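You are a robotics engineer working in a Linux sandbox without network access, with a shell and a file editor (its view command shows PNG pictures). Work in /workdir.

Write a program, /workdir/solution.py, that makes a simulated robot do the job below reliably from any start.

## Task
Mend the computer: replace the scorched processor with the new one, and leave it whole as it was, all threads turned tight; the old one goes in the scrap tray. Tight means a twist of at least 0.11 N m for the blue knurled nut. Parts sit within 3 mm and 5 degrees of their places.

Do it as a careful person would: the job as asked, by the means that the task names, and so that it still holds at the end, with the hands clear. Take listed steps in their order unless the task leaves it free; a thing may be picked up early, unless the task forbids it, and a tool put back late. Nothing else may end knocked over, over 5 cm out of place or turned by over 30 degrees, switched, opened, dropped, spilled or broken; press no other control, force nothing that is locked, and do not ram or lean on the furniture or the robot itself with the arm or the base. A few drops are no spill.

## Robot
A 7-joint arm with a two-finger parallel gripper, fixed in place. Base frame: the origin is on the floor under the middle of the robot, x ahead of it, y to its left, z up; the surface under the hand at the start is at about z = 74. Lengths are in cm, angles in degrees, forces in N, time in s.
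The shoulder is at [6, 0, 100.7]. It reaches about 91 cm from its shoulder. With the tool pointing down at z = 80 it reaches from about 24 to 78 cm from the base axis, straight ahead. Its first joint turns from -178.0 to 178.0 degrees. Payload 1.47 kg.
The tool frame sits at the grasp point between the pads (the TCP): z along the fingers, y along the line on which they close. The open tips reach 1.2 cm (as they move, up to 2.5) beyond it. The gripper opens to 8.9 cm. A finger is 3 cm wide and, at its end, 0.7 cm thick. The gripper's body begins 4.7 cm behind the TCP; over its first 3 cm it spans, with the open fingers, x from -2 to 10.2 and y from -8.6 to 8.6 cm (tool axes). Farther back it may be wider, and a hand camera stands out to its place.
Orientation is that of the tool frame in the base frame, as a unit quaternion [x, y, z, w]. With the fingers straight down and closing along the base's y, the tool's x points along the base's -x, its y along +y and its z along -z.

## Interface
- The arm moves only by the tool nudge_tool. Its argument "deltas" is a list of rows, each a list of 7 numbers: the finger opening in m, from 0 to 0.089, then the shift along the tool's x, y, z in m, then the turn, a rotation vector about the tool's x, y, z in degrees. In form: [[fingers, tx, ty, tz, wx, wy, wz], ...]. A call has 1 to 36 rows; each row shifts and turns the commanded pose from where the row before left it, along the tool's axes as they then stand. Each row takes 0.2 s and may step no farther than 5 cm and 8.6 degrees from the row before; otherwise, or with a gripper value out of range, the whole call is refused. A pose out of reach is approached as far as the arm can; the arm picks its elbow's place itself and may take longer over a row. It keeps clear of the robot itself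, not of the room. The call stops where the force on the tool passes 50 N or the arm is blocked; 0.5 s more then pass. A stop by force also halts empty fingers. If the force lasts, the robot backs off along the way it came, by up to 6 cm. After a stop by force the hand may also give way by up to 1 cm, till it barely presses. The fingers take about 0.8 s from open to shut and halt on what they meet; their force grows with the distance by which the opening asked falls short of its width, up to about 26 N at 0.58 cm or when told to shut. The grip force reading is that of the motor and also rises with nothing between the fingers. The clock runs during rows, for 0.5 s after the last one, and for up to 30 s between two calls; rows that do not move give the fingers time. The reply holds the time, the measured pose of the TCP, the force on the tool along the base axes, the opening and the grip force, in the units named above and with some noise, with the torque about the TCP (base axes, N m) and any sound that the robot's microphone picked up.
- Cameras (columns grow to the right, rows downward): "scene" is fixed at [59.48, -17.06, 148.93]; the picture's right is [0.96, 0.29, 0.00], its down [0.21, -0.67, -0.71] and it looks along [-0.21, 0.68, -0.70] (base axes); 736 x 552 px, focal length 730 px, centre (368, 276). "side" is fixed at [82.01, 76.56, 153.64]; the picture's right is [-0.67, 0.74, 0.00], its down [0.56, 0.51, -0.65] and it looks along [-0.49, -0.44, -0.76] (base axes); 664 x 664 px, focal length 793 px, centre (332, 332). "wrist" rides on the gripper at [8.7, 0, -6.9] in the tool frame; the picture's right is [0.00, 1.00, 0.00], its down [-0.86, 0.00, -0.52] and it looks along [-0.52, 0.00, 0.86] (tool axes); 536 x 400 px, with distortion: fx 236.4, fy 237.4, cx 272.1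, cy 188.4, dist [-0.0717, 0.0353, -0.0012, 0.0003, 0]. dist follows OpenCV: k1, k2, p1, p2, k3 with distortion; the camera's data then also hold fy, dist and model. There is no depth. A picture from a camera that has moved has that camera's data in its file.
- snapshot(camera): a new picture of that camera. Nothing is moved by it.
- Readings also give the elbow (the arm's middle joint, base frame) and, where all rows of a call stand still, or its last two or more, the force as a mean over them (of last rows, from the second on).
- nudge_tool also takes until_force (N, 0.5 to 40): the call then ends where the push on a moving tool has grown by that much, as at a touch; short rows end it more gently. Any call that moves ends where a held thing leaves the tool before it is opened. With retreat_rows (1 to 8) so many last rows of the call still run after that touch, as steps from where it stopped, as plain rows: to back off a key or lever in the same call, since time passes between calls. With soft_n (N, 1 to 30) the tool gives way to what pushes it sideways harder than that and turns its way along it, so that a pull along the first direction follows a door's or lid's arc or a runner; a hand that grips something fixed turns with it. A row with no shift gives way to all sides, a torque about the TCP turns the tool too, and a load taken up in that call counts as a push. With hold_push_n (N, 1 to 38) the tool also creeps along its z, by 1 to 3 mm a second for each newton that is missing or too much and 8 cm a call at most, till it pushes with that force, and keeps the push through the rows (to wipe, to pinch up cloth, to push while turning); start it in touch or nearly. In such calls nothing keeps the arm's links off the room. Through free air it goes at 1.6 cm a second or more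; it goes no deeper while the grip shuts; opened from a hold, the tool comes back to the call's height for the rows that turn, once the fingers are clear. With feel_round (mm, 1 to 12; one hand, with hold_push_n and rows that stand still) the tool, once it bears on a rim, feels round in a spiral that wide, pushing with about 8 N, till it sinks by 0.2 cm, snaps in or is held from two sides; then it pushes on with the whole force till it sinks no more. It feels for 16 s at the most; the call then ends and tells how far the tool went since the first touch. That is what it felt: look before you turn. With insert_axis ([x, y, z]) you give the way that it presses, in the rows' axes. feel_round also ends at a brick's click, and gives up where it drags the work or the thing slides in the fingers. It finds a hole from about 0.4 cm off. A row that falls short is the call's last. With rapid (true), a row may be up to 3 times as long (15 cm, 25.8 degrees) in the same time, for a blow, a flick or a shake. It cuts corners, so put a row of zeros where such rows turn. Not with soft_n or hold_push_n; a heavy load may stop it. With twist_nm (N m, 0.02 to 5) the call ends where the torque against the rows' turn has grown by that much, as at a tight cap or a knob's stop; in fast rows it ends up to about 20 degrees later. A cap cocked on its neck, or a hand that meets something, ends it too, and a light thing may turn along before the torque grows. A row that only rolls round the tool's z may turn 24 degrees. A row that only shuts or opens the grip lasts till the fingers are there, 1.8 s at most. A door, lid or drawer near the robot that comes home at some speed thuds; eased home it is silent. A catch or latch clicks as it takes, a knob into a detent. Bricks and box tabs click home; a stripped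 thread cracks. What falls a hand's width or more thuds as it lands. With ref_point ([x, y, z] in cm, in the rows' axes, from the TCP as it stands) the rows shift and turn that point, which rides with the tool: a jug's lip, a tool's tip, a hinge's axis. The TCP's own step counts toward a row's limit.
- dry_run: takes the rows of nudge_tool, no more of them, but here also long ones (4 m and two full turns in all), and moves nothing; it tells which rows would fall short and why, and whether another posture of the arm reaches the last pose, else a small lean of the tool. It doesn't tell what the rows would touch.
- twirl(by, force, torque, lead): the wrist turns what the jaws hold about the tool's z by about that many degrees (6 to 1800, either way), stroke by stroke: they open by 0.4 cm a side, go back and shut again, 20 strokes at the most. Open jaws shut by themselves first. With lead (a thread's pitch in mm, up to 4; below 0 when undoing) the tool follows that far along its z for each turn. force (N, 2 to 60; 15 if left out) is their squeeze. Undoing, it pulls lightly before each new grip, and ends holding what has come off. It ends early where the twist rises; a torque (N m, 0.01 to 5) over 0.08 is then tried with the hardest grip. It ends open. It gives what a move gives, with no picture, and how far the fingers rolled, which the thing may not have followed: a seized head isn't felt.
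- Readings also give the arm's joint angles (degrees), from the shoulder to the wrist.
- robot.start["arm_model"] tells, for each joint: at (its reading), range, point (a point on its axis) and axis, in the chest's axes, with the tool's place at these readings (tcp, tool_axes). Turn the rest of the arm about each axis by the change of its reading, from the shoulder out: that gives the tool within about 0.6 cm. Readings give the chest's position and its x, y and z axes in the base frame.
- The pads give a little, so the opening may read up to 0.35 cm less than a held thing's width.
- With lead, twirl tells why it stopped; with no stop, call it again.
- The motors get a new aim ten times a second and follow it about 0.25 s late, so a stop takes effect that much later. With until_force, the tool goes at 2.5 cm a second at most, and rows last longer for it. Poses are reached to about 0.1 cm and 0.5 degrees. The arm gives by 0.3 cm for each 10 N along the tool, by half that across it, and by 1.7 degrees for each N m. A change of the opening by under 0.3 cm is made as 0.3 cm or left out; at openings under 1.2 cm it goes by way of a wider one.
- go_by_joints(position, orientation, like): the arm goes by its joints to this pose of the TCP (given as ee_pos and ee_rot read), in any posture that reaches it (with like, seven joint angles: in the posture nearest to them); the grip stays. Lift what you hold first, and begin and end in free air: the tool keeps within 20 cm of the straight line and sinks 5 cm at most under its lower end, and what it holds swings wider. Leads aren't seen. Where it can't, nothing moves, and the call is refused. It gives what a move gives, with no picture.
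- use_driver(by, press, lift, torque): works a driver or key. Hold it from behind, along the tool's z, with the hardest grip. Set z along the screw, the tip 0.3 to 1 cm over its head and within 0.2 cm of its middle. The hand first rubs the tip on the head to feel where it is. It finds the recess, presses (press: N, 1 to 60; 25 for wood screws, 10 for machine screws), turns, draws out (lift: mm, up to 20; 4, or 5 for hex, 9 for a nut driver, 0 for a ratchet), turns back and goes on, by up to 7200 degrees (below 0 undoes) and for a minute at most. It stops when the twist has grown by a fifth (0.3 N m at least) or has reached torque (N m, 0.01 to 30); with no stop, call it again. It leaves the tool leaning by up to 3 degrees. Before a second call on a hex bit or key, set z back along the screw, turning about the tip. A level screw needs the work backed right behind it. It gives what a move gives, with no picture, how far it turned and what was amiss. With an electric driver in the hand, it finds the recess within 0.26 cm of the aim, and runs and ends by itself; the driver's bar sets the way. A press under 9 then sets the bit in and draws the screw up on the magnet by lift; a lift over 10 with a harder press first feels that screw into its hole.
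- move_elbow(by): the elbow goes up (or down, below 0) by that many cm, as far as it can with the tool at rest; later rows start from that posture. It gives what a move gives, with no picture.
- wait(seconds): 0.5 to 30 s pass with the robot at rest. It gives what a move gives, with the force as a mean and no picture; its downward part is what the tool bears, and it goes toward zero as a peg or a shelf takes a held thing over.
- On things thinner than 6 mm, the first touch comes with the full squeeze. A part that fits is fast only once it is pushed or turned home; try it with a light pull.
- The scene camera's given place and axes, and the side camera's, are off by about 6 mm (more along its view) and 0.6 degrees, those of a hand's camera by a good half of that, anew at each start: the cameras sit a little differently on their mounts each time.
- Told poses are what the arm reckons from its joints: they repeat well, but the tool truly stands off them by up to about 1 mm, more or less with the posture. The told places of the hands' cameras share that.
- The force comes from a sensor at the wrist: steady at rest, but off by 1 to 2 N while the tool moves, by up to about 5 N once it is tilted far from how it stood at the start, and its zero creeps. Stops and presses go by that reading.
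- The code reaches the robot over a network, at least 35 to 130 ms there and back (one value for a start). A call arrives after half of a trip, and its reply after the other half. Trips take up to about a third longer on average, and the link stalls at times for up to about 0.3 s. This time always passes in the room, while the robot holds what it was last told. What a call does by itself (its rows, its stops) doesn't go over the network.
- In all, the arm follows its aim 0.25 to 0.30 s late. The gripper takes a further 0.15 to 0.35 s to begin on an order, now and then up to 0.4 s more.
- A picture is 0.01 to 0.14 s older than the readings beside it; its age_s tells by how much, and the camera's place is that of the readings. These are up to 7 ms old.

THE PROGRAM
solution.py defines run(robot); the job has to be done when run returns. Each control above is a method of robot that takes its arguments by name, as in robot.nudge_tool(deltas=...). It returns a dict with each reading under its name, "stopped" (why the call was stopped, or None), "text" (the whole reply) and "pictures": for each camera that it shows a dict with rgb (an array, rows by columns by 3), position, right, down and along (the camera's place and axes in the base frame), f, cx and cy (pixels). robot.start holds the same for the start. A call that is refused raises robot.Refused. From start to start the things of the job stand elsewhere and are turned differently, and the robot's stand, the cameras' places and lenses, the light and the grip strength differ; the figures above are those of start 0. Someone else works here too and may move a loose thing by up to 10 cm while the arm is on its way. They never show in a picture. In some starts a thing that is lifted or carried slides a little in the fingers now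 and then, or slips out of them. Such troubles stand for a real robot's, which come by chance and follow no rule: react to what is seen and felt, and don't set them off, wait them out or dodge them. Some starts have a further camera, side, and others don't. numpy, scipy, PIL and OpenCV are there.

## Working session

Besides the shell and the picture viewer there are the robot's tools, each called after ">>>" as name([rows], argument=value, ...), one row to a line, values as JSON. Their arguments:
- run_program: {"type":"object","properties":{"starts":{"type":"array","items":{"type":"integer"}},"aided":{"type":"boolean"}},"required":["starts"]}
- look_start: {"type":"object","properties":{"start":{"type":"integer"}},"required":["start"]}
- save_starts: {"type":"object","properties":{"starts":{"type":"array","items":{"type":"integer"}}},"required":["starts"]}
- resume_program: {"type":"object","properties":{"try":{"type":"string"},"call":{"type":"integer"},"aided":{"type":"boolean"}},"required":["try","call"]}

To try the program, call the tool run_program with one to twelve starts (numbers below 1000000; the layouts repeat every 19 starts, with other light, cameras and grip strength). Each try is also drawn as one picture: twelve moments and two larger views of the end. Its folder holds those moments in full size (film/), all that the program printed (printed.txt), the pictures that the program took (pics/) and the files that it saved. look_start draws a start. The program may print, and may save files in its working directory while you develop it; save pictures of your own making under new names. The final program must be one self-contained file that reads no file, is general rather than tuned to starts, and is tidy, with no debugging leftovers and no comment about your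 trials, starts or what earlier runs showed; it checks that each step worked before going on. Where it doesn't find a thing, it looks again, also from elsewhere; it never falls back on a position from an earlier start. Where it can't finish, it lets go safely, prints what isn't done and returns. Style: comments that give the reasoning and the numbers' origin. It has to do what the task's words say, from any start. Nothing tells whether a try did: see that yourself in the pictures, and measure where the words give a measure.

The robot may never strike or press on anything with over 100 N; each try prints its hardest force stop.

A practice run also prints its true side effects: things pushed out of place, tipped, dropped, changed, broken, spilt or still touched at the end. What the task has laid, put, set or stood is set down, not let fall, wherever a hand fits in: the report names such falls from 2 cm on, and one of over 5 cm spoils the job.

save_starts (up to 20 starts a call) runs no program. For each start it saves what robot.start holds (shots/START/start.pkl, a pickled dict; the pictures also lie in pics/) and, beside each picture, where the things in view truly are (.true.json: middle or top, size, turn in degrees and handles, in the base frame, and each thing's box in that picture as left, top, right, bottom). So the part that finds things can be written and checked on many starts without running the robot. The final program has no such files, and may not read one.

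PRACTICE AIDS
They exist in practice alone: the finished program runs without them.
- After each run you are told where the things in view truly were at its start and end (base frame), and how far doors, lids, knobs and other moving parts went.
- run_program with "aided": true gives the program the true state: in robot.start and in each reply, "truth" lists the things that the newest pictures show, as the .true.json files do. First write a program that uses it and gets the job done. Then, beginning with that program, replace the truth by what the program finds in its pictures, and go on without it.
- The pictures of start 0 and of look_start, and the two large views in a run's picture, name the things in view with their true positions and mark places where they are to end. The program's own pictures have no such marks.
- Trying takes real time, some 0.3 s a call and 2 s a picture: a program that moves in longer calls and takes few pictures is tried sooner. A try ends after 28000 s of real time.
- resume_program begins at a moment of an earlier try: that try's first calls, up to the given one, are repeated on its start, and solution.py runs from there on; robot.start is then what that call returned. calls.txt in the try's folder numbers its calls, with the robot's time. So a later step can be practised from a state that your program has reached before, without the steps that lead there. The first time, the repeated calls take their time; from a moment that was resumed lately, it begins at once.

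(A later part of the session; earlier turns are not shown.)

```bash
cd /workdir && ls && wc -l src/*.py && cat src/a_geometry.py src/b_models.py
```

```text
build.sh
dev
pics
runs
shots
solution.py
src
start0
v
  209 src/a_geometry.py
   74 src/b_models.py
  187 src/c_vision.py
  128 src/d_search.py
  235 src/e_arm.py
   63 src/f_parts.py
  401 src/g_job.py
 1297 total
from functools import lru_cache

import cv2
import numpy as np
from scipy.optimize import least_squares
from scipy.spatial.transform import Rotation, Slerp

UP = np.array([0.0, 0.0, 1.0])


# ---------------------------------------------------------------- poses

def spin(vector):
    """Rotation matrix (or matrices) of a rotation vector in degrees."""
    return Rotation.from_rotvec(np.radians(np.asarray(vector, float))).as_matrix()


def spin_of(matrix):
    return np.degrees(Rotation.from_matrix(matrix).as_rotvec())


def pose(place=(0, 0, 0), axes=np.eye(3)):
    """4 x 4 pose; stacks of places or axes give a stack of poses."""
    place, axes = np.asarray(place, float), np.asarray(axes, float)
    T = np.zeros(np.broadcast_shapes(place.shape[:-1], axes.shape[:-2]) + (4, 4))
    T[..., :3, :3], T[..., :3, 3], T[..., 3, 3] = axes, place, 1
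    return T


def level(x, y, z, yaw=0.0):
    return pose((x, y, z), spin([0, 0, yaw]))


def step(six):
    """Pose of a small shift (cm) and turn (degrees)."""
    return pose(six[..., :3], spin(six[..., 3:]))


def inverse(T):
    return np.linalg.inv(T)


def apply(T, points):
    """Points (n x 3) as moved by one pose or by each of a stack of poses."""
    return np.asarray(points, float) @ np.swapaxes(T[..., :3, :3], -1, -2) + T[..., None, :3, 3]


def raised(T, by):
    return pose((0, 0, by)) @ T


def freedom(T, spread, axes=np.eye(3)):
    """The six steps by which T may be off: spread gives shifts along and turns about the axes."""
    return np.diag(spread) @ np.kron(np.eye(2), axes.T @ T[:3, :3])


def wrap(angle, period=360):
    return (angle + period / 2) % period - period / 2


def yaw_of(T):
    return np.degrees(np.arctan2(T[..., 1, 0], T[..., 0, 0]))


def tilt_of(T):
    return np.degrees(np.arccos(np.clip(T[..., 2, 2], -1, 1)))


def length(v):
    return np.linalg.norm(v, axis=-1)


def unit(v):
    return v / np.maximum(length(v), 1e-9)[..., None]


def grid(us, vs):
    return np.stack(np.meshgrid(us, vs), -1).reshape(-1, 2)


# ---------------------------------------------------------------- shapes

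class Prism:
    """A convex outline (anticlockwise) drawn out from z0 to z1.

    colours names the colour of the top, the sides and the underside, or of all
    three. sharp tells which of its edges show well in a picture: 'all', 'top' or 'none'.
    """

    def __init__(self, outline, z0, z1, colours, sharp='all'):
        self.outline, self.z0, self.z1 = np.asarray(outline, float), z0, z1
        self.colours = colours.split() * (3 if ' ' not in colours else 1)
        self.sharp = sharp
        n = len(self.outline)
        self.low, self.high = np.c_[self.outline, [z0] * n], np.c_[self.outline, [z1] * n]
        sides = unit(np.cross(np.roll(self.low, -1, 0) - self.low, UP))
        self.normals = np.vstack([UP, -UP, sides])
        self.offsets = np.r_[z1, -z0, np.sum(sides * self.low, 1)]
        self.middle = (self.low + self.high).mean(0) / 2
        self.radius = length(self.low - self.middle).max()

    def moved(self, u, z):
        return Prism(self.outline + (u, 0), self.z0 + z, self.z1 + z, ' '.join(self.colours), self.sharp)

    def outside(self, points):
        """How far the points lie outside (below 0: inside)."""
        return (points @ self.normals.T - self.offsets).max(-1)

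    def edges(self):
        """Each edge's ends, the normals of its two faces, and whether it is rounded."""
        n = len(self.outline)
        for i in range(n if self.sharp != 'none' else 0):
            j, side = (i + 1) % n, self.normals[2 + i]
            yield self.high[i], self.high[j], UP, side, False
            if self.sharp == 'all':
                yield self.low[i], self.low[j], -UP, side, False
                yield self.low[j], self.high[j], side, self.normals[2 + j], n > 4

    def surface(self, spacing):
        """Points spread over the faces, with their normals, areas and colours."""
        def spread(a, b):
            count = max(1, round(abs(b - a) / spacing))
            return a + (b - a) * (np.arange(count) + 0.5) / count

        lo, hi = self.outline.min(0), self.outline.max(0)
        flat = np.array([(x, y, self.middle[2]) for x in spread(lo[0], hi[0]) for y in spread(lo[1], hi[1])])
        flat = flat[self.outside(flat) < 0.01]
        area = cv2.contourArea(self.outline.astype(np.float32)) / len(flat)
        for x, y, _ in flat:
            yield (x, y, self.z1), UP, area, self.colours[0]
            yield (x, y, self.z0), -UP, area, self.colours[2]
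        if self.z1 - self.z0 > 0.05:
            for a, b, normal in zip(self.outline, np.roll(self.outline, -1, 0), self.normals[2:]):
                side = length(b - a)
                cells = [(*(a + (b - a) * s / side), z) for s in spread(0, side) for z in spread(self.z0, self.z1)]
                for cell in cells:
                    yield cell, normal, side * (self.z1 - self.z0) / len(cells), self.colours[1]

    def shell(self, spacing):
        """Points all over the prism, its edges and corners too."""
        ring = np.vstack([np.linspace(a, b, int(np.ceil(length(b - a) / spacing)), endpoint=False)
                          for a, b in zip(self.outline, np.roll(self.outline, -1, 0))])
        heights = np.linspace(self.z0, self.z1, int(np.ceil((self.z1 - self.z0) / spacing)) + 1)
        return [(x, y, z) for z in heights for x, y in ring] + [at for at, normal, _, _ in self.surface(spacing) if normal[2]]


def box(u0, u1, v0, v1, z0, z1, colours, sharp='all'):
    (u0, u1), (v0, v1) = sorted((u0, u1)), sorted((v0, v1))
    return Prism([(u0, v0), (u1, v0), (u1, v1), (u0, v1)], z0, z1, colours, sharp)


def disc(u, v, radius, z0, z1, colours, sharp='all'):
    n = 16 if radius > 0.7 else 8
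    angles = (np.arange(n) + 0.5) * 2 * np.pi / n
    radius /= np.cos(np.pi / n) ** (2 / 3)  # the chords then lie on the circle on average
    return Prism(np.c_[u + radius * np.cos(angles), v + radius * np.sin(angles)], z0, z1, colours, sharp)


class Shape:
    """A thing made of prisms, with the edges and the coloured skin that a camera can see."""

    def __init__(self, prisms, spacing=None):
        self.prisms = prisms
        self.corners = np.vstack([np.vstack([p.low, p.high]) for p in prisms])
        self.radius = length(self.corners).max()
        if spacing:
            self._cut_edges()
            self._spread_skin(spacing)

    def _cut_edges(self):
        """Edges are cut into pieces of up to 7 mm; pieces within another prism are no edges."""
        pieces = []
        for prism in self.prisms:
            for a, b, first, second, rounded in prism.edges():
                count = int(np.ceil(length(b - a) / 0.7))
                for k in range(count):
                    middle = a + (b - a) * (k + 0.5) / count
                    if all(other.outside(middle) > (0.005 if other.colours == prism.colours else -0.005)
                           for other in self.prisms if other is not prism):
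                        pieces.append((middle, (b - a) / count, first, second, rounded))
        self.edge_at, self.edge_along, self.edge_first, self.edge_second, self.edge_round = map(np.array, zip(*pieces))

    def _spread_skin(self, spacing):
        cells = [cell for prism in self.prisms for cell in prism.surface(spacing)]
        at, normal, area, colour = map(np.array, zip(*cells))
        bare = np.all([p.outside(at + 0.008 * normal) > 0 for p in self.prisms], 0)
        self.skin_at, self.skin_normal, self.skin_area, self.skin_colour = at[bare], normal[bare], area[bare], colour[bare]

    def outside(self, points):
        return np.min([prism.outside(points) for prism in self.prisms], 0)

    def shell(self):
        """Points all over the shape; on small prisms they lie too close for a stud to pass between them."""
        points = np.vstack([prism.shell(0.6 if prism.radius < 6 else 1.5) for prism in self.prisms])
        return points[self.outside(points) > -0.02]

    def cast(self, origin, rays):
        """Distance along unit rays to the shape (inf for a miss), and the prism that is met."""
        depth, met = np.full(len(rays), np.inf), np.full(len(rays), -1)
        for k, prism in enumerate(self.prisms):
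            to = prism.middle - origin
            near = np.flatnonzero(rays @ to >= np.sqrt(to @ to - prism.radius ** 2)
                                  if to @ to > prism.radius ** 2 else np.ones(len(rays)))
            slope = rays[near] @ prism.normals.T
            t = (prism.offsets - prism.normals @ origin) / np.where(slope == 0, 1e-12, slope)
            enter, leave = np.where(slope < 0, t, -np.inf).max(1), np.where(slope >= 0, t, np.inf).min(1)
            hit = (enter < leave) & (enter > 0) & (enter < depth[near])
            depth[near[hit]], met[near[hit]] = enter[hit], k
        return depth, met


# ---------------------------------------------------------------- the things of the job

def fingertip(width):
    """How far the fingertips reach beyond the TCP: they swing on 5.5 cm links, from 1.2 cm when open to 2.5."""
    return np.sqrt(5.5 ** 2 - (3.55 - (8.89 - width) / 2) ** 2) - 3.0


def hand_shape(width, margin=0.0):
    """The gripper in the tool frame."""
    tip, half, m = fingertip(width), width / 2, margin
    prisms = [box(-2.1, 2.1, -5.2, 5.2, -8.0, -4.7 + m, 'any'), box(-3.9, 3.9, -5.2, 5.2, -24.0, -8.0, 'any')]
    for s in (-1, 1):
        prisms += [box(-1.55 - m, 1.55 + m, s * (half - m), s * (half + 0.7 + m), tip - 3.9, tip + m, 'any'),
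                   box(-1.0 - m, 1.0 + m, s * half, s * (half + 1.3 + m), tip - 4.6, tip - 0.9 + m, 'any'),
                   box(-1.55 - m, 1.55 + m, s * min(half + 0.3, 1.6), s * (half + 2.0 + m), -6.5, tip - 3.9 + m, 'any'),
                   box(-1.0 - m, 1.0 + m, s * half, s * (half + 3.6 + m), -7.5, tip - 5.2 + m, 'any'),
                   box(-1.0 - m, 1.0 + m, s * half, s * (half + 4.2), -10.0, -4.9 + m, 'any')]
    return Shape(prisms)


@lru_cache(None)
def hand_points(width):
    """Points all over the gripper, and over the camera on its bracket."""
    return Shape(hand_shape(width).prisms + [box(3.9, 11.0, -1.6, 1.6, -11.0, -6.1, 'any')]).shell()


def case_shape():
    """Origin on the table under the socket; u runs along the studs, v toward the ports."""
    prisms = [box(-10, 10, -9.55, 9.55, 0, 0.3, 'any', 'none'), box(-9.2, 9.2, -8.7, 8.7, 1.44, 1.6, 'board', 'none'),
              box(-10, 10, -9.55, -9.3, 0, 2.6, 'any', 'none'), box(-10, 10, 9.3, 9.55, 0, 6.0, 'any', 'none'),
              box(8.3, 8.55, -7.7, 5.3, 1.6, 4.0, 'any', 'none'),  # memory
              box(-0.58, 4.58, -8.35, -7.47, 1.6, 2.5, 'grey', 'top'),  # power plug
              disc(-6.21, -6.81, 0.93, 1.6, 1.88, 'grey any any', 'top'),  # coin cell
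              Prism([(-3.9, -3.93), (-1.84, -3.93), (-3.9, -1.87)], 1.6, 1.61, 'yellow', 'top'),
              box(-2.5, 2.5, -2, 2, 1.6, 2.44, 'grey', 'none'), box(-1.7, 1.7, -1.7, 1.7, 2.44, 2.45, 'yellow', 'top')]
    prisms += [box(u0, u1, 6.5, 8.67, 1.6, top, 'grey any any', 'top') for u0, u1, top in  # ports
               ((-8.3, -5.3, 4.5), (-3.9, -2.1, 3.9), (-1.3, 0.5, 3.9), (1.22, 4.4, 2.9), (5.8, 7.4, 3.5))]
    prisms += [disc(-8.2, 3.8 - 1.3 * k, 0.4, 1.6, 2.5, 'any', 'top') for k in range(7)]  # capacitors
    for s in (-1, 1):
        prisms += [box(9.72 * s, 10 * s, -9.55, 9.55, 0, 2.6, 'any', 'none'), disc(4.6 * s, 0, 0.25, 1.6, 9.3, 'any', 'none')]
        for t in (-1, 1):  # the socket's corner posts
            prisms += [box(1.3 * s, 2.5 * s, 2.06 * t, 2.5 * t, 1.6, 2.75, 'grey', 'top'),
                       box(2.06 * s, 2.5 * s, 1.3 * t, 2.06 * t, 1.6, 2.75, 'grey', 'top')]
    return Shape(prisms, 1.0)


def tray_shape():
    """The walls taper toward the foot, so only the rim is a true edge."""
    prisms = [box(-5.9, 5.9, -4.4, 4.4, 0, 0.4, 'red', 'none')]
    for s in (-1, 1):
        prisms += [box(5.9 * s, 6.5 * s, -4.6, 4.6, 0.9, 2.5, 'red', 'top'), box(-6.1, 6.1, 4.4 * s, 5 * s, 0.9, 2.5, 'red', 'top')]
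    return Shape(prisms, 1.0)


CASE, TRAY = case_shape(), tray_shape()
CARRIER = Shape([box(-4.25, 4.25, -4.25, 4.25, 0, 0.4, 'pink'), box(-1.4, 1.4, -1.4, 1.4, 0.4, 1.8, 'any', 'none')], 0.8)
NUT = Shape([disc(0, 0, 1.29, -0.2, 0.73, 'nut'), disc(0, 0, 0.7, -0.75, -0.2, 'nut'),
             disc(0, 0, 0.31, -0.76, 0.74, 'any')], 0.4)
FAN = Shape([box(-2.48, 2.48, -2.48, 2.48, -0.9, 0.89, 'dark'), box(-5.48, 5.48, -1.08, 1.08, 0.5, 0.89, 'dark'),
             disc(0, 0, 2.1, 0.89, 0.9, 'blades', 'none')], 0.6)
BLOCK = Shape([box(-2.5, 2.5, -2.5, 2.5, -1.69, 1.72, 'fins any any'), box(-2.49, 2.49, -2.49, 2.49, -1.7, -1.69, 'copper', 'none'),
               box(-5.51, 5.51, -1.09, 1.09, -1.4, -1.15, 'grey')], 0.6)
CHIP = Shape([box(-2, 2, -2, 2, -0.275, -0.2, 'chip', 'top'), box(-1.77, 1.77, -1.77, 1.77, -0.2, 0.15, 'grey any any', 'top'),
              Prism([(-1.76, -1.76), (-0.41, -1.76), (-1.76, -0.41)], 0.15, 0.16, 'yellow', 'top')], 0.4)
SCORCHED = Shape(CHIP.prisms + [disc(0, 0, 1.35, 0.15, 0.16, 'any', 'none')], 0.4)

# Where the parts' middles sit in the case.
CHIP_SEAT, BLOCK_SEAT, FAN_SEAT = level(0, 0, 2.76), level(0, 0, 4.72), level(0, 0, 7.32)
NUT_SEATS = level(-4.6, 0, 9.0), level(4.6, 0, 9.0)
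COMPUTER = Shape(CASE.prisms + [prism.moved(seat[0, 3], seat[2, 3]) for shape, seat in
                                ((BLOCK, BLOCK_SEAT), (FAN, FAN_SEAT), (NUT, NUT_SEATS[0]), (NUT, NUT_SEATS[1]))
                                for prism in shape.prisms], 1.3)
```

```bash
cd /workdir && cat src/c_vision.py src/d_search.py
```

```text
# ---------------------------------------------------------------- pictures

def ramp(x, off, on):
    return np.clip((x - off) / (on - off), 0, 1)


def sample(image, pixels):
    """Bilinear values of an image at pixels (... x 2); 0 outside it."""
    flat = pixels.reshape(-1, 2).astype(np.float32)
    grid = np.vstack([flat, np.zeros((-len(flat) % 1024, 2), np.float32)]).reshape(-1, 1024, 2)
    values = cv2.remap(image, grid, None, cv2.INTER_LINEAR).reshape(len(grid) * 1024, -1)
    return values[:len(flat)].reshape(pixels.shape[:-1] + image.shape[2:])


def colour_layers(image):
    """How well each pixel fits each colour of the job, from 0 to 1.

    Colours are told by the log ratios of red and blue to green, which shade leaves nearly alone. The limits
    lie between the ranges that the materials show under warm and cool, dim and bright light.
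    """
    logs = np.log(image + 10)
    red, blue, bright = logs[..., 0] - logs[..., 1], logs[..., 2] - logs[..., 1], image.max(2)
    green = ramp(red, -0.12, -0.24) * ramp(blue, 0.15, 0.02)
    bluish = ramp(blue, 0.12, 0.3) * ramp(red, 0.05, -0.05)
    mat_level = np.median(np.append(bright[(green > 0.9) & (bright > 40)], 100))
    # The nut's blue is greener than the board's by a third, and the board is the commonest blue.
    hue = -red / np.maximum(blue, 0.1)
    hue /= np.clip(np.median(np.append(hue[(blue > 0.4) & (bright > 50)], 0.65)), 0.5, 0.75)
    neutral = ramp(np.abs(red - 0.02), 0.22, 0.12) * ramp(np.abs(blue + 0.05), 0.3, 0.18)
    grey = cv2.cvtColor(image, cv2.COLOR_RGB2GRAY)
    ribbed = cv2.GaussianBlur(np.abs(grey - cv2.GaussianBlur(grey, (0, 0), 2)), (0, 0), 2) / mat_level
    layers = {'mat': green * ramp(bright / mat_level, 0.4, 0.6),
              'chip': green * ramp(bright / mat_level, 0.8, 0.55),
              'nut': bluish * ramp(hue, 1.15, 1.35),
              'board': bluish * ramp(hue, 1.35, 1.15),
              'red': ramp(red, 0.45, 0.7) * ramp(blue, -0.5, -0.3),
              'pink': ramp(red, 0.2, 0.35) * ramp(red, 0.85, 0.7) * ramp(blue, -0.1, 0.0),
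              'yellow': ramp(blue, -0.3, -0.5) * ramp(red, 0.55, 0.4),
              'copper': ramp(blue, -0.25, -0.45) * ramp(red, 0.25, 0.4),
              'dark': ramp(bright / mat_level, 0.55, 0.35) * ramp(blue, 0.45, 0.25) * ramp(red, -0.35, -0.15),
              'grey': neutral * ramp(bright / mat_level, 0.3, 0.5),
              'fins': ramp(ribbed, 0.03, 0.08) * (1 - np.maximum(green, ramp(blue, 0.35, 0.5)))}
    layers['blades'] = np.maximum(layers['red'], 0.5 * layers['dark'])
    return layers


def told_camera(picture):
    axes = np.array([picture['right'], picture['down'], picture['along']], float).T
    return pose(picture['position'], Rotation.from_matrix(axes).as_matrix())


class View:
    """A picture with its camera's pose; for the wrist camera also the hand that shows in it."""

    def __init__(self, picture, camera, tool=None, width=None):
        self.camera = camera
        self.focal = np.array([picture['f'], picture.get('fy', picture['f'])], float)
        self.centre = np.array([picture['cx'], picture['cy']], float)
        self.dist = np.array(picture.get('dist', np.zeros(5)), float)
        self.image = cv2.GaussianBlur(np.asarray(picture['rgb'], np.float32), (0, 0), 0.6)
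        self.size = np.array(self.image.shape[1::-1])
        self.layers, self.soft = colour_layers(self.image), {1: self.image}
        self.tool = tool
        self.hand = [] if tool is None else [(hand_shape(width, 0.12), tool)]

    @property
    def place(self):
        return self.camera[:3, 3]

    def blurred(self, blur):
        if blur not in self.soft:
            self.soft[blur] = cv2.GaussianBlur(self.image, (0, 0), 0.7 * blur)
        return self.soft[blur]

    def project(self, points, camera=None):
        camera = self.camera if camera is None else camera
        d = (points - camera[:3, 3]) @ camera[:3, :3]
        depth = np.maximum(d[..., 2], 0.01)
        x, y = d[..., 0] / depth, d[..., 1] / depth
        k1, k2, p1, p2, _ = self.dist
        r2 = np.minimum(x * x + y * y, 3)  # far outside the picture the lens's polynomial is not valid
        k = 1 + r2 * (k1 + r2 * k2)
        bent = np.stack([x * k + 2 * p1 * x * y + p2 * (r2 + 2 * x * x),
                         y * k + p1 * (r2 + 2 * y * y) + 2 * p2 * x * y], -1)
        return bent * self.focal + self.centre

    def rays(self, pixels):
        flat = ((pixels - self.centre) / self.focal).reshape(-1, 1, 2)
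        flat = cv2.undistortPoints(flat, np.eye(3), self.dist).reshape(-1, 2)
        return unit(np.c_[flat, np.ones(len(flat))]) @ self.camera[:3, :3].T

    def within(self, pixels, border=4):
        return np.all((pixels > border) & (pixels < self.size - border), -1)

    def depth(self, rays, things):
        """Distance along the rays to the nearest of the things, which are (shape, pose) pairs."""
        depths = [shape.cast(apply(inverse(T), [self.place])[0], rays @ T[:3, :3])[0] for shape, T in things]
        return np.min(depths + [np.full(len(rays), np.inf)], 0)

    def edges(self, shape, T, others):
        """The pieces of the shape's edges that this picture shows."""
        to_camera = apply(inverse(T), [self.place])[0] - shape.edge_at
        first, second = (np.sum(unit(to_camera) * n, 1) > 0 for n in (shape.edge_first, shape.edge_second))
        index = np.flatnonzero(np.where(shape.edge_round, first != second, first | second))
        ends = [apply(T, shape.edge_at[index] + s * shape.edge_along[index]) for s in (-0.4, 0.4)]
        pixels = [self.project(end) for end in ends]
        seen = self.within(pixels[0]) & self.within(pixels[1]) & (length(pixels[1] - pixels[0]) > 0.8)
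        for end in ends:
            way = end - self.place
            seen &= self.depth(unit(way), [(shape, T)] + others + self.hand) > length(way) - 0.06
        return index[seen]

    def trace(self, shape, T, index):
        """Four pixels along each piece of edge, and the direction across it."""
        points = shape.edge_at[index, None] + np.array([-0.36, -0.12, 0.12, 0.36])[:, None] * shape.edge_along[index, None]
        pixels = self.project(apply(T, points.reshape(-1, 3))).reshape(T.shape[:-2] + (len(index), 4, 2))
        return pixels, unit(pixels[..., 3, :] - pixels[..., 0, :])[..., ::-1] * (1, -1)

    def measure(self, shape, T, others, reach):
        """Where the picture has the shape's edges, looked for within reach pixels across each piece.

        Gives the pieces' middles on the shape, their pixels, the directions across and weights.
        """
        index = self.edges(shape, T, others)
        if not len(index):
            return np.zeros((0, 3)), np.zeros((0, 2)), np.zeros((0, 2)), np.zeros(0)
        pixels, across = self.trace(shape, T, index)
        offsets = np.arange(-reach - 0.75, reach + 0.8, 0.25)
        profile = sample(self.image, pixels[:, :, None] + offsets[:, None] * across[:, None, None]).mean(1)
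        slope, offsets = length(profile[:, 4:] - profile[:, :-4]), offsets[2:-2]
        peak = (slope[:, 1:-1] >= slope[:, :-2]) & (slope[:, 1:-1] >= slope[:, 2:])
        worth = peak * np.sqrt(slope[:, 1:-1]) * np.exp(-0.5 * (offsets[1:-1] / reach) ** 2)
        best, rows = worth.argmax(1) + 1, np.arange(len(index))
        a, b, c = (slope[rows, best + k] for k in (-1, 0, 1))
        found = offsets[best] + 0.125 * np.clip((c - a) / np.maximum(2 * b - a - c, 1e-3), -1, 1)
        weight = (worth.max(1) > 0) * ramp(b, 5, 25)  # grain alone makes slopes of up to about 5 levels a pixel
        middle = self.project(apply(T, shape.edge_at[index]))
        return shape.edge_at[index], middle + found[:, None] * across, across, weight


def misses(view, T, measured, camera=None):
    """By how many pixels a pose misses measured edges."""
    at, pixels, across, _ = measured
    return np.sum((view.project(apply(T, at), camera) - pixels) * across, 1)


def polish(views, shape, T, steps, others, q=np.zeros(6), reaches=(1.5, 1.0)):
    """Fit a pose to the edges in the pictures, from T moved by q times the steps by which it may be off.

    Gives the pose and the share of the edges in view that lie within 0.7 pixels of it.
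    """
    for reach in reaches:
        measured = [view.measure(shape, T @ step(q @ steps), others, reach) for view in views]
        weight = np.concatenate([m[3] for m in measured])

        def miss(q):
            return np.concatenate([misses(view, T @ step(q @ steps), m) for view, m in zip(views, measured)])

        for _ in range(4):  # Gauss-Newton; an edge is good to about half a pixel, and one far off counts little
            r = miss(q)
            J = np.array([miss(q + 0.01 * e) - r for e in np.eye(6)]).T / 0.01
            w = weight / 0.5 ** 2 / (1 + (r / (0.4 * reach)) ** 2)
            q = q - np.linalg.solve(J.T * w @ J + np.eye(6), J.T * w @ r + q)
    return T @ step(q @ steps), np.sum((np.abs(miss(q)) < 0.7) * (weight > 0.1)) / max(len(weight), 12)


def calibrate(views, shape, seen_at, height=None):
    """The wrist camera's true pose on the tool, and where a level shape stands.

    seen_at is the shape's pose as each picture alone has it. Turning the hand between the pictures tells
    the mount from the shape's place, save in height; a height that was felt settles that too.
    """
    told = inverse(views[0].tool) @ views[0].camera
    measured = [view.measure(shape, T, [], 1.0) for view, T in zip(views, seen_at)]

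    def errors(x):
        mount, T, slips = told @ step(x[:6]), level(*x[6:10]), x[10:].reshape(-1, 6)
        edges = [misses(view, T, m, view.tool @ step(slip) @ mount) * np.sqrt(m[3]) / 0.5
                 for view, m, slip in zip(views, measured, slips)]
        felt = [] if height is None else [(x[8] - height) / 0.003]
        # The mount is off by about 0.4 cm and 0.4 degrees, a reading of the tool's pose by 0.02 cm and 0.06 degrees.
        return np.concatenate(edges + [x[:6] / 0.4, (slips / np.repeat([0.02, 0.06], 3)).ravel(), felt])

    x = least_squares(errors, np.r_[np.zeros(6), seen_at[0][:3, 3], yaw_of(seen_at[0]), np.zeros(6 * len(views))]).x
    return told @ step(x[:6]), level(*x[6:10])


# ---------------------------------------------------------------- finding things

class Evidence:
    """What a picture says for a shape being here or there, given the other things known to be in it."""

    def __init__(self, view, shape, others):
        self.view, self.shape, self.others = view, shape, list(others)
        layers = view.layers
        self.depth, behind = self._backdrop()
        explained = sum(layers[name] * (behind == name) for name in layers)
        names, self.kind = np.unique(shape.skin_colour, return_inverse=True)
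        self.share = np.bincount(self.kind, shape.skin_area) * (names != 'any')
        maps = []
        for name in names:
            if name == 'any':  # mirroring metal has no colour of its own: it merely hides what is behind it
                maps.append(0.4 * (1 - 2 * explained) * (behind != 'any'))
            else:  # a colour that the backdrop may have as well counts less
                usual = (behind == name) | ((behind == 'any') & (name in ('grey', 'dark', 'fins', 'chip')))
                maps.append(layers[name] * np.where(usual, 0.3, 1) - (1 - layers[name]) * (0.3 + 0.7 * explained))
        self.maps = np.array(maps, np.float32)
        self.maps[:, [0, -1]] = self.maps[:, :, [0, -1]] = 0  # all beyond the picture is clipped onto its rim

    def _backdrop(self):
        """Depth and colour of the known things at each pixel, cast at every third."""
        view = self.view
        columns, rows = (np.arange(1, n + 2, 3.0) for n in view.size)
        rays = view.rays(grid(columns, rows))
        depth, colour = np.full(len(rays), np.inf), np.full(len(rays), 'any', 'U6')
        for shape, T in self.others + view.hand:
            origin, local = apply(inverse(T), [view.place])[0], rays @ T[:3, :3]
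            d, met = shape.cast(origin, local)
            near = np.flatnonzero(d < depth)
            top = origin[2] + d[near] * local[near, 2] > np.array([p.z1 for p in shape.prisms])[met[near]] - 1e-3
            depth[near], colour[near] = d[near], np.array([p.colours for p in shape.prisms])[met[near], np.where(top, 0, 1)]
        return (a.reshape(len(rows), -1).repeat(3, 0).repeat(3, 1)[:view.size[1], :view.size[0]] for a in (depth, colour))

    def at(self, points, kind):
        """The evidence at points, and whether nothing known hides them."""
        x, y = np.moveaxis(np.clip(np.rint(self.view.project(points)), 0, self.view.size - 1).astype(int), -1, 0)
        return self.maps[kind, y, x], length(points - self.view.place) < self.depth[y, x] + 0.5

    def colour(self, poses):
        """Evidence summed over the pixels that each pose would cover, in units of the shape's usual outline."""
        points = apply(poses, self.shape.skin_at)
        way = self.view.place - points
        distance = length(way)
        facing = np.sum(way * (self.shape.skin_normal @ np.swapaxes(poses[..., :3, :3], -1, -2)), -1) / distance
        values, seen = self.at(points, self.kind)
        area = np.maximum(facing, 0) * self.shape.skin_area * (distance.mean() / distance) ** 2
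        return np.sum(area * values * seen, -1) / (0.3 * self.shape.skin_area.sum())

    def outline(self, poses, index, blur):
        """Mean contrast across the given pieces of edge, from 0 to 1, for each pose."""
        if not len(index):
            return np.zeros(len(poses))
        pixels, across = self.view.trace(self.shape, poses, index)
        image = self.view.blurred(blur)
        side = blur * across[..., None, :]
        contrast = length((sample(image, pixels + side) - sample(image, pixels - side)).mean(-2))
        return np.sum(contrast / (contrast + 30), -1) / max(len(index), 12)


class Fit:
    """A pose for a shape, found round T, and how well the pictures bear it out."""

    def __init__(self, evidence, T, steps):
        shape, others = evidence[0].shape, evidence[0].others
        self.pose, self.share = polish([e.view for e in evidence], shape, T, steps, others, climb(evidence, T, steps))
        self.colour = np.mean([e.colour(self.pose[None]) for e in evidence])
        self.outline = np.mean([e.outline(self.pose[None], e.view.edges(shape, self.pose, others), 1) for e in evidence])
        self.score = self.colour + 1.5 * self.outline


def climb(evidence, T, steps, rounds=9, count=120):
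    """Search round a pose by drawing poses and closing in on the best; colour leads at first, edges at the end.

    Gives the multiples of the steps that lead to it.
    """
    rng = np.random.default_rng(0)
    mean, scatter = np.zeros(6), np.eye(6)
    for k in range(rounds):
        if k % 3 == 0:
            index = [e.view.edges(e.shape, T @ step(mean @ steps), e.others) for e in evidence]
        q = mean + rng.standard_normal((count, 6)) @ np.linalg.cholesky(scatter).T
        q[0] = mean
        poses = T @ step(q @ steps)
        blur = 2 if k < rounds // 2 else 1
        score = sum(e.colour(poses) + 1.5 * e.outline(poses, i, blur) for e, i in zip(evidence, index)) / len(evidence)
        best = q[np.argsort(0.003 * np.sum(q[:, steps.any(1)] ** 2, 1) - score)[:count // 8]]
        scatter = 0.3 * scatter + 0.56 * (best - mean).T @ (best - mean) / len(best)
        mean = best.mean(0)
    return mean


def likely_places(evidence, places, count):
    """The few of many places round which the shape's colours gather best, whichever way it is turned."""
    shape = evidence[0].shape
    core = min(np.ptp(shape.corners, axis=0)[:2]) / 2
    angles = np.radians(np.arange(0, 360, 45))
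    ring = np.c_[np.cos(angles), np.sin(angles), 0 * angles]
    inner, outer = np.vstack([0.3 * core * ring[::2], 0.75 * core * ring]), (1.5 * core + 0.5) * ring
    score = 0
    for e in evidence:
        for offsets, weight in ((inner, 1), (outer, -0.6)):
            values, seen = e.at(places[:, None] + offsets, slice(None))
            score = score + weight * np.mean(np.tensordot(e.share, np.maximum(values, 0), 1) * seen, 1)
    chosen = []
    for _ in range(count):
        chosen.append(places[np.argmax(score)])
        score[length((places - chosen[-1])[:, :2]) < max(core, 1.5)] = -np.inf
    return chosen


def hunt(evidence, places, turns, spread, candidates=4, keep=6):
    """Fits of a shape anywhere among the places and at any of the turns (poses about the origin), best first."""
    rng = np.random.default_rng(0)
    tries = np.repeat(turns, max(1, 600 // len(turns)), 0)
    poses = np.concatenate([pose(place) @ step(rng.standard_normal((len(tries), 6)) * spread) @ tries
                            for place in likely_places(evidence, places, candidates)])
    score = sum(np.concatenate([e.colour(some) for some in np.array_split(poses, 8)]) for e in evidence)
    fits = []
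    for _ in range(keep):  # each start differs from the others by 2 cm or 40 degrees
        T = poses[np.argmax(score)]
        score[(length(poses[:, :3, 3] - T[:3, 3]) < 2) & (length(spin_of(T[:3, :3].T @ poses[:, :3, :3])) < 40)] = -np.inf
        fits.append(Fit(evidence, T, freedom(T, spread)))
    return sorted(fits, key=lambda fit: -fit.score)
```

```bash
cd /workdir && cat src/e_arm.py src/f_parts.py
```

```text
# ---------------------------------------------------------------- the arm

class Failed(Exception):
    """A step did not work; the text says which."""


class Dropped(Exception):
    """The part has left the fingers."""


def hanging(heading, lean=(0, 0, 0)):
    """Tool axes with the fingers down and the camera toward heading, then leant by a rotation vector."""
    return spin(lean) @ spin(np.multiply.outer(heading, UP)) @ np.diag([1, -1, -1])


def attitude(T):
    """The heading and the lean of a tool pose, or of a stack of them."""
    lean = unit(np.cross(-UP, T[..., :3, 2])) * (180 - tilt_of(T))[..., None]
    return yaw_of(spin(-lean) @ T[..., :3, :3]), lean


class Arm:
    """Moves in the base frame, made of nudge_tool's rows, and the newest readings."""

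    def __init__(self, robot):
        self.robot, self.held_width = robot, None
        self._note(robot.start)
        self.asked = min(self.width, 8.89)
        model = robot.start['arm_model']
        shoulder, elbow, wrist, flange = np.array(model['point'], float)[[1, 3, 5, 6]]
        self.shoulder = shoulder + robot.start['chest position']
        self.span = length(elbow - shoulder) + length(wrist - elbow)
        self.wrist_back = (model['tcp'] - wrist) @ model['axis'][6]
        self.wrist_aside = length(np.cross(flange - wrist, model['axis'][6]))

    def _note(self, reply):
        self.pose = pose(reply['ee_pos'], Rotation.from_quat(reply['ee_rot']).as_matrix())
        self.width, self.roll, self.stopped = reply['grip_width'], reply['joint angles'][6], reply['stopped']
        self.push, self.twist = reply['ft_force'][2], reply['wrist_torque'][2]

    @property
    def z(self):
        return self.pose[2, 3]

    def bearing(self, T):
        return np.degrees(np.arctan2(T[..., 1, 3] - self.shoulder[1], T[..., 0, 3] - self.shoulder[0]))

    def turn_to(self, T):
        """The change of heading that leads to T without passing the last joint's stop, and that joint's angle there."""
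        swing = wrap(self.bearing(T) - self.bearing(self.pose))
        roll = wrap(self.roll + swing - attitude(T)[0] + attitude(self.pose)[0])
        return self.roll + swing - roll, roll

    def wrist_at(self, T):
        inward = unit((self.shoulder - T[..., :3, 3]) * (1, 1, 0))
        aside = np.einsum('...ij,...j->...i', spin(attitude(T)[1]), inward)
        return T[..., :3, 3] - self.wrist_back * T[..., :3, 2] + self.wrist_aside * aside

    def reaches(self, T):
        """Whether the arm can hold T without being stretched, folded up or at the last joint's stop (175 degrees)."""
        wrist = self.wrist_at(T)
        return ((length(wrist - self.shoulder) < self.span - 0.8) & (length((wrist - self.shoulder)[..., :2]) > 13)
                & (length(T[..., :2, 3]) > 26) & (np.abs(self.turn_to(T)[1]) < 160))

    def run(self, steps, **options):
        """Make each step (a pose seen from the one before) in one row. Tells whether all were made."""
        rows = [[self.asked / 100, *(S[:3, 3] / 100).tolist(), *spin_of(S[:3, :3]).tolist()] for S in steps]
        for k in range(0, len(rows), 36):
            self._note(self.robot.nudge_tool(deltas=rows[k:k + 36], **options))
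            if self.held_width and (self.width < self.held_width - 0.35 or 'left the tool' in (self.stopped or '')):
                self.held_width = None
                raise Dropped
            if self.stopped:
                return False
        return True

    def rest(self):
        """Stand still for two rows, which gives a sharp picture and the force as a mean."""
        self.run([np.eye(4)] * 2)

    def follow(self, poses, pace, **options):
        """Go through the poses at pace cm a row, turning by 7 degrees a row at most."""
        poses = np.array([self.pose, *poses])
        turns = Rotation.from_matrix(poses[:, :3, :3])
        cost = np.maximum(length(np.diff(poses[:, :3, 3], axis=0)) / pace, np.degrees((turns[:-1].inv() * turns[1:]).magnitude()) / 7)
        marks = np.r_[0, np.cumsum(cost + 1e-6)]
        at = np.linspace(0, marks[-1], int(np.ceil(marks[-1])) + 1)
        path = pose(np.array([np.interp(at, marks, c) for c in poses[:, :3, 3].T]).T, Slerp(marks, turns)(at).as_matrix())
        return self.run(inverse(path[:-1]) @ path[1:], **options)

    def shift(self, by, pace, **options):
        return self.follow([pose(by) @ self.pose], pace, **options)

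    def settle(self, T, within):
        """Get to a pose close by: within so many cm across, and ten times as many degrees.

        The joints stick by about 0.5 mm and then let go, so that correcting all of an error overshoots.
        """
        self.follow([T], 0.8)
        for tries in range(12):
            error = inverse(self.pose) @ T
            shift, turn = error[:3, 3], spin_of(error[:3, :3])
            if max(length((T - self.pose)[:2, 3]), length(shift) / 4, length(turn) / 12) < within + 0.002 * tries:
                return
            self.run([step(0.5 * np.r_[shift, turn])])

    def feel_to(self, z, pace=0.06):
        """Go up or down to a height unless something is in the way. Tells whether it got there.

        The reading is off by up to 2 N in motion, so a touch is taken as 2.5 N and has to come twice at one height.
        """
        way = np.sign(z - self.z)
        for _ in range(6):
            before = self.z
            if not self.shift((z - self.z) * UP, pace, until_force=2.5) and way * (self.z - before) < 0.12:
                return False
            if way * (z - self.z) < 0.05 and not self.stopped:
                break
        return not self.stopped

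    def feel_height(self, lowest):
        """The height at which the tool begins to bear on something below it, or None."""
        self.rest()
        free = self.push
        if not self.feel_to(lowest):
            for _ in range(8):
                self.rest()
                if self.push - free > 1.5:
                    return self.z + (self.push - free) * 0.03  # the arm gives 0.3 cm for 10 N
                self.shift(-0.05 * UP, 1)
        return None

    def spin_by(self, angle, pace=24, **options):
        """Roll about the fingers' axis; above 0 is clockwise seen from above."""
        rows = max(1, int(np.ceil(abs(angle) / pace)))
        return self.run([level(0, 0, 0, angle / rows)] * rows, **options)

    def open(self, width):
        self.held_width = None
        if abs(width - self.asked) > 0.01:
            self.asked = width
            self.run([np.eye(4)])

    def shut_on(self, width):
        """Grip with the full force, which takes asking for 0.58 cm less. Tells whether a thing that wide is held."""
        self.open(width - 0.75)
        if abs(self.width - width) > 0.35:  # the fingers may begin late
            self.rest()
        self.held_width = self.width if abs(self.width - width) <= 0.35 else None
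        return self.held_width is not None


# ---------------------------------------------------------------- room to move

class Room:
    """A height map of the bench round the case, a metre square."""
    CELL, SIZE = 0.15, 667

    def __init__(self, case, views, things):
        """The mat is free ground where a picture shows it. Behind it the leaflet leans back, 1.8 up for 1 across."""
        self.table, self.corner = case[2, 3], case[:2, 3] - self.CELL * self.SIZE / 2
        cells = np.arange(self.SIZE) * self.CELL
        points = np.c_[grid(cells, cells) + self.corner, np.full(self.SIZE ** 2, self.table)]
        green = np.max([sample(view.layers['mat'].astype(np.float32), view.project(points)) for view in views], 0) > 0.4
        green = cv2.morphologyEx(np.uint8(green).reshape(self.SIZE, -1), cv2.MORPH_OPEN, np.ones((7, 7)))
        _, labels, stats, _ = cv2.connectedComponentsWithStats(green)
        if len(stats) < 2:
            raise Failed('the mat is not to be seen')
        self.mat = labels == 1 + np.argmax(stats[1:, cv2.CC_STAT_AREA])
        known = [np.argwhere(self.mat)[:, ::-1]] + [self.cell(apply(T, shape.corners)) for shape, T in things]
        beyond = cv2.fillConvexPoly(np.ones_like(green), cv2.convexHull(np.vstack(known).astype(np.int32)), 0)
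        behind = (apply(inverse(case), points)[:, 1] > 0).reshape(green.shape)
        self.ground = np.float32(self.table + behind * np.minimum(1.8 * self.CELL * cv2.distanceTransform(beyond, cv2.DIST_L2, 5), 27))
        self.furnish(things)

    def cell(self, points):
        return np.clip(np.rint((points[..., :2] - self.corner) / self.CELL), 0, self.SIZE - 1).astype(np.int32)

    def furnish(self, things):
        """Draw these things, and no others, into the map."""
        heights = np.zeros_like(self.ground)
        prisms = [apply(T, np.vstack([p.low, p.high])) for shape, T in things for p in shape.prisms]
        for corners in sorted(prisms, key=lambda c: c[:, 2].max()):
            cv2.fillConvexPoly(heights, cv2.convexHull(self.cell(corners)), float(corners[:, 2].max()))
        self.heights = {0: np.maximum(heights, self.ground)}
        return self

    def under(self, points, margin=0):
        """The greatest height within margin cm of each point."""
        if margin not in self.heights:
            size = 2 * round(margin / self.CELL) + 1
            self.heights[margin] = cv2.dilate(self.heights[0], cv2.getStructuringElement(cv2.MORPH_ELLIPSE, (size, size)))
        cell = self.cell(points)
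        return self.heights[margin][cell[..., 1], cell[..., 0]]

    def clearance(self, points, margin):
        """How far a cloud of points (or each of a stack) stays above all that is within margin cm of it."""
        return np.min(points[..., 2] - self.under(points, margin), -1)

    def on_mat(self, points):
        cell = self.cell(points)
        return self.mat[cell[..., 1], cell[..., 0]]

    def route(self, arm, goal, points, margin, low):
        """Tool poses that lead to goal and keep the points (in the tool frame) margin cm off everything.

        It begins and ends with upright legs. A low route hugs the ground and goes round what is tall,
        so that a part has not far to fall.
        """
        start, (heading, lean) = arm.pose, attitude(arm.pose)
        s = np.linspace(0, 1, 49)
        axes = hanging(heading + s * arm.turn_to(goal)[0], lean + np.outer(s, attitude(goal)[1] - lean))
        cloud = np.float32(points @ np.swapaxes(axes, 1, 2))
        a, b = start[:3, 3], goal[:3, 3]
        detours = [end + apply(spin_about, [(8, 0, 0)])[0] for end in (a, b) for spin_about in TURNS[::3]] if low else []
        best = np.inf, None
        for via in [(a + b) / 2] + detours:
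            marks = np.cumsum([0, length((via - a)[:2]) + 1e-6, length((b - via)[:2]) + 1e-6])
            along = s * marks[-1]
            track = np.c_[[np.interp(along, marks, [a[k], via[k], b[k]]) for k in (0, 1)] + [0 * s]].T
            z = margin - self.clearance(cloud + np.float32(track[:, None]), margin)
            z = np.maximum(z, np.interp(s, [0, 0.01, 0.99, 1], [a[2], 0, 0, b[2]]) if low else a[2] + s * (b[2] - a[2]))
            z = np.minimum(np.maximum.accumulate(z), np.maximum.accumulate(z[::-1])[::-1])  # no dips on the way
            z = np.max(z - 2.5 * np.abs(along[:, None] - along), 1)  # no steeper than the lagging arm follows
            track[:, 2] = z
            way = np.vstack([a, track, b])
            cost = length(np.diff(way, axis=0)) @ (1 + 0.3 * (way[1:, 2] - min(a[2], b[2])))
            cost += 100 * np.mean(~arm.reaches(pose(track, axes)))
            best = min(best, (cost, track), key=lambda pair: pair[0])
        return [*pose(best[1], axes), goal]


TURNS = np.array([level(0, 0, 0, yaw) for yaw in range(0, 360, 10)])


# ---------------------------------------------------------------- parts and ways to hold them

class Thing:
    """Something on the bench; its pose is None while it is not known."""

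    def __init__(self, name, shape, least_colour, least_share):
        self.name, self.shape, self.pose = name, shape, None
        self.least_colour, self.least_share = least_colour, least_share

    def shows_in(self, fit):
        return fit.colour >= self.least_colour and fit.share >= self.least_share

    def covers(self, T):
        """Whether a pose lies over this thing's outline."""
        return bool(np.all(np.abs((inverse(self.pose) @ T)[:2, 3]) < self.shape.corners.max(0)[:2]))


class Grasp:
    """Tool poses in a part's frame, each with the width that the fingers meet there."""

    def __init__(self, tool, width):
        self.tool, self.width = tool, width


class Part(Thing):
    """A part that is taken out or put in.

    body: half the size of what the fingers can grip. tool: the usual grasp, which also serves at each of the turns.
    seat: its place in the case. entry: how far above that it first meets the studs or the socket's posts.
    inside: a height above the seat that it cannot reach unless it has entered. spot: where it waits, seen from the case.
    """

    def __init__(self, name, shape, body, tool, turns, seat, entry, inside, spot):
        super().__init__(name, shape, 0.1, 0.4)
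        self.body, self.points = np.array(body), shape.shell()
        self.usual = turns @ tool
        self.seat, self.entry, self.inside, self.spot = seat, entry, inside, spot
        self.grasp = None  # the tool's pose in the part's frame while it is held
        self.grasp_seen = None  # and what the camera made of that


def nut(side):
    """The fingertips end 3 mm above the fan."""
    return Part('blue nut', NUT, (1.28, 1.28, 0.75), pose((0, 0, 2.0), hanging(180)), TURNS[::3],
                NUT_SEATS[side], 1.05, 0.72, ((-2.5, 2.5)[side], -18))


def fan():
    return Part('fan', FAN, (2.5, 2.5, 0.9), pose((0, 0, 1.68), hanging(180)), TURNS[::18], FAN_SEAT, 1.5, 0.9, (-7.5, -14.5))


def block():
    return Part('cooling block', BLOCK, (2.5, 2.5, 1.7), pose((0, 0, 1.08), hanging(180)), TURNS[::18], BLOCK_SEAT, 6.0, 5.4, (7.5, -14.5))


def chip(name, shape):
    """The gap between the socket's posts is narrower than a finger, so the hand leans by 15 degrees and
    dips one corner of each fingertip into it: to half way down the chip's side, clear of the socket below."""
    axes = hanging(180) @ spin([0, 15, 0])
    tool = pose((0.85, 0, -0.17) - axes @ (-1.5, 0, fingertip(4.0)), axes)
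    return Part(name, shape, (2.0, 2.0, 0.275), tool, TURNS[::18], CHIP_SEAT, 0.27, 0.08, (0, -14))
```

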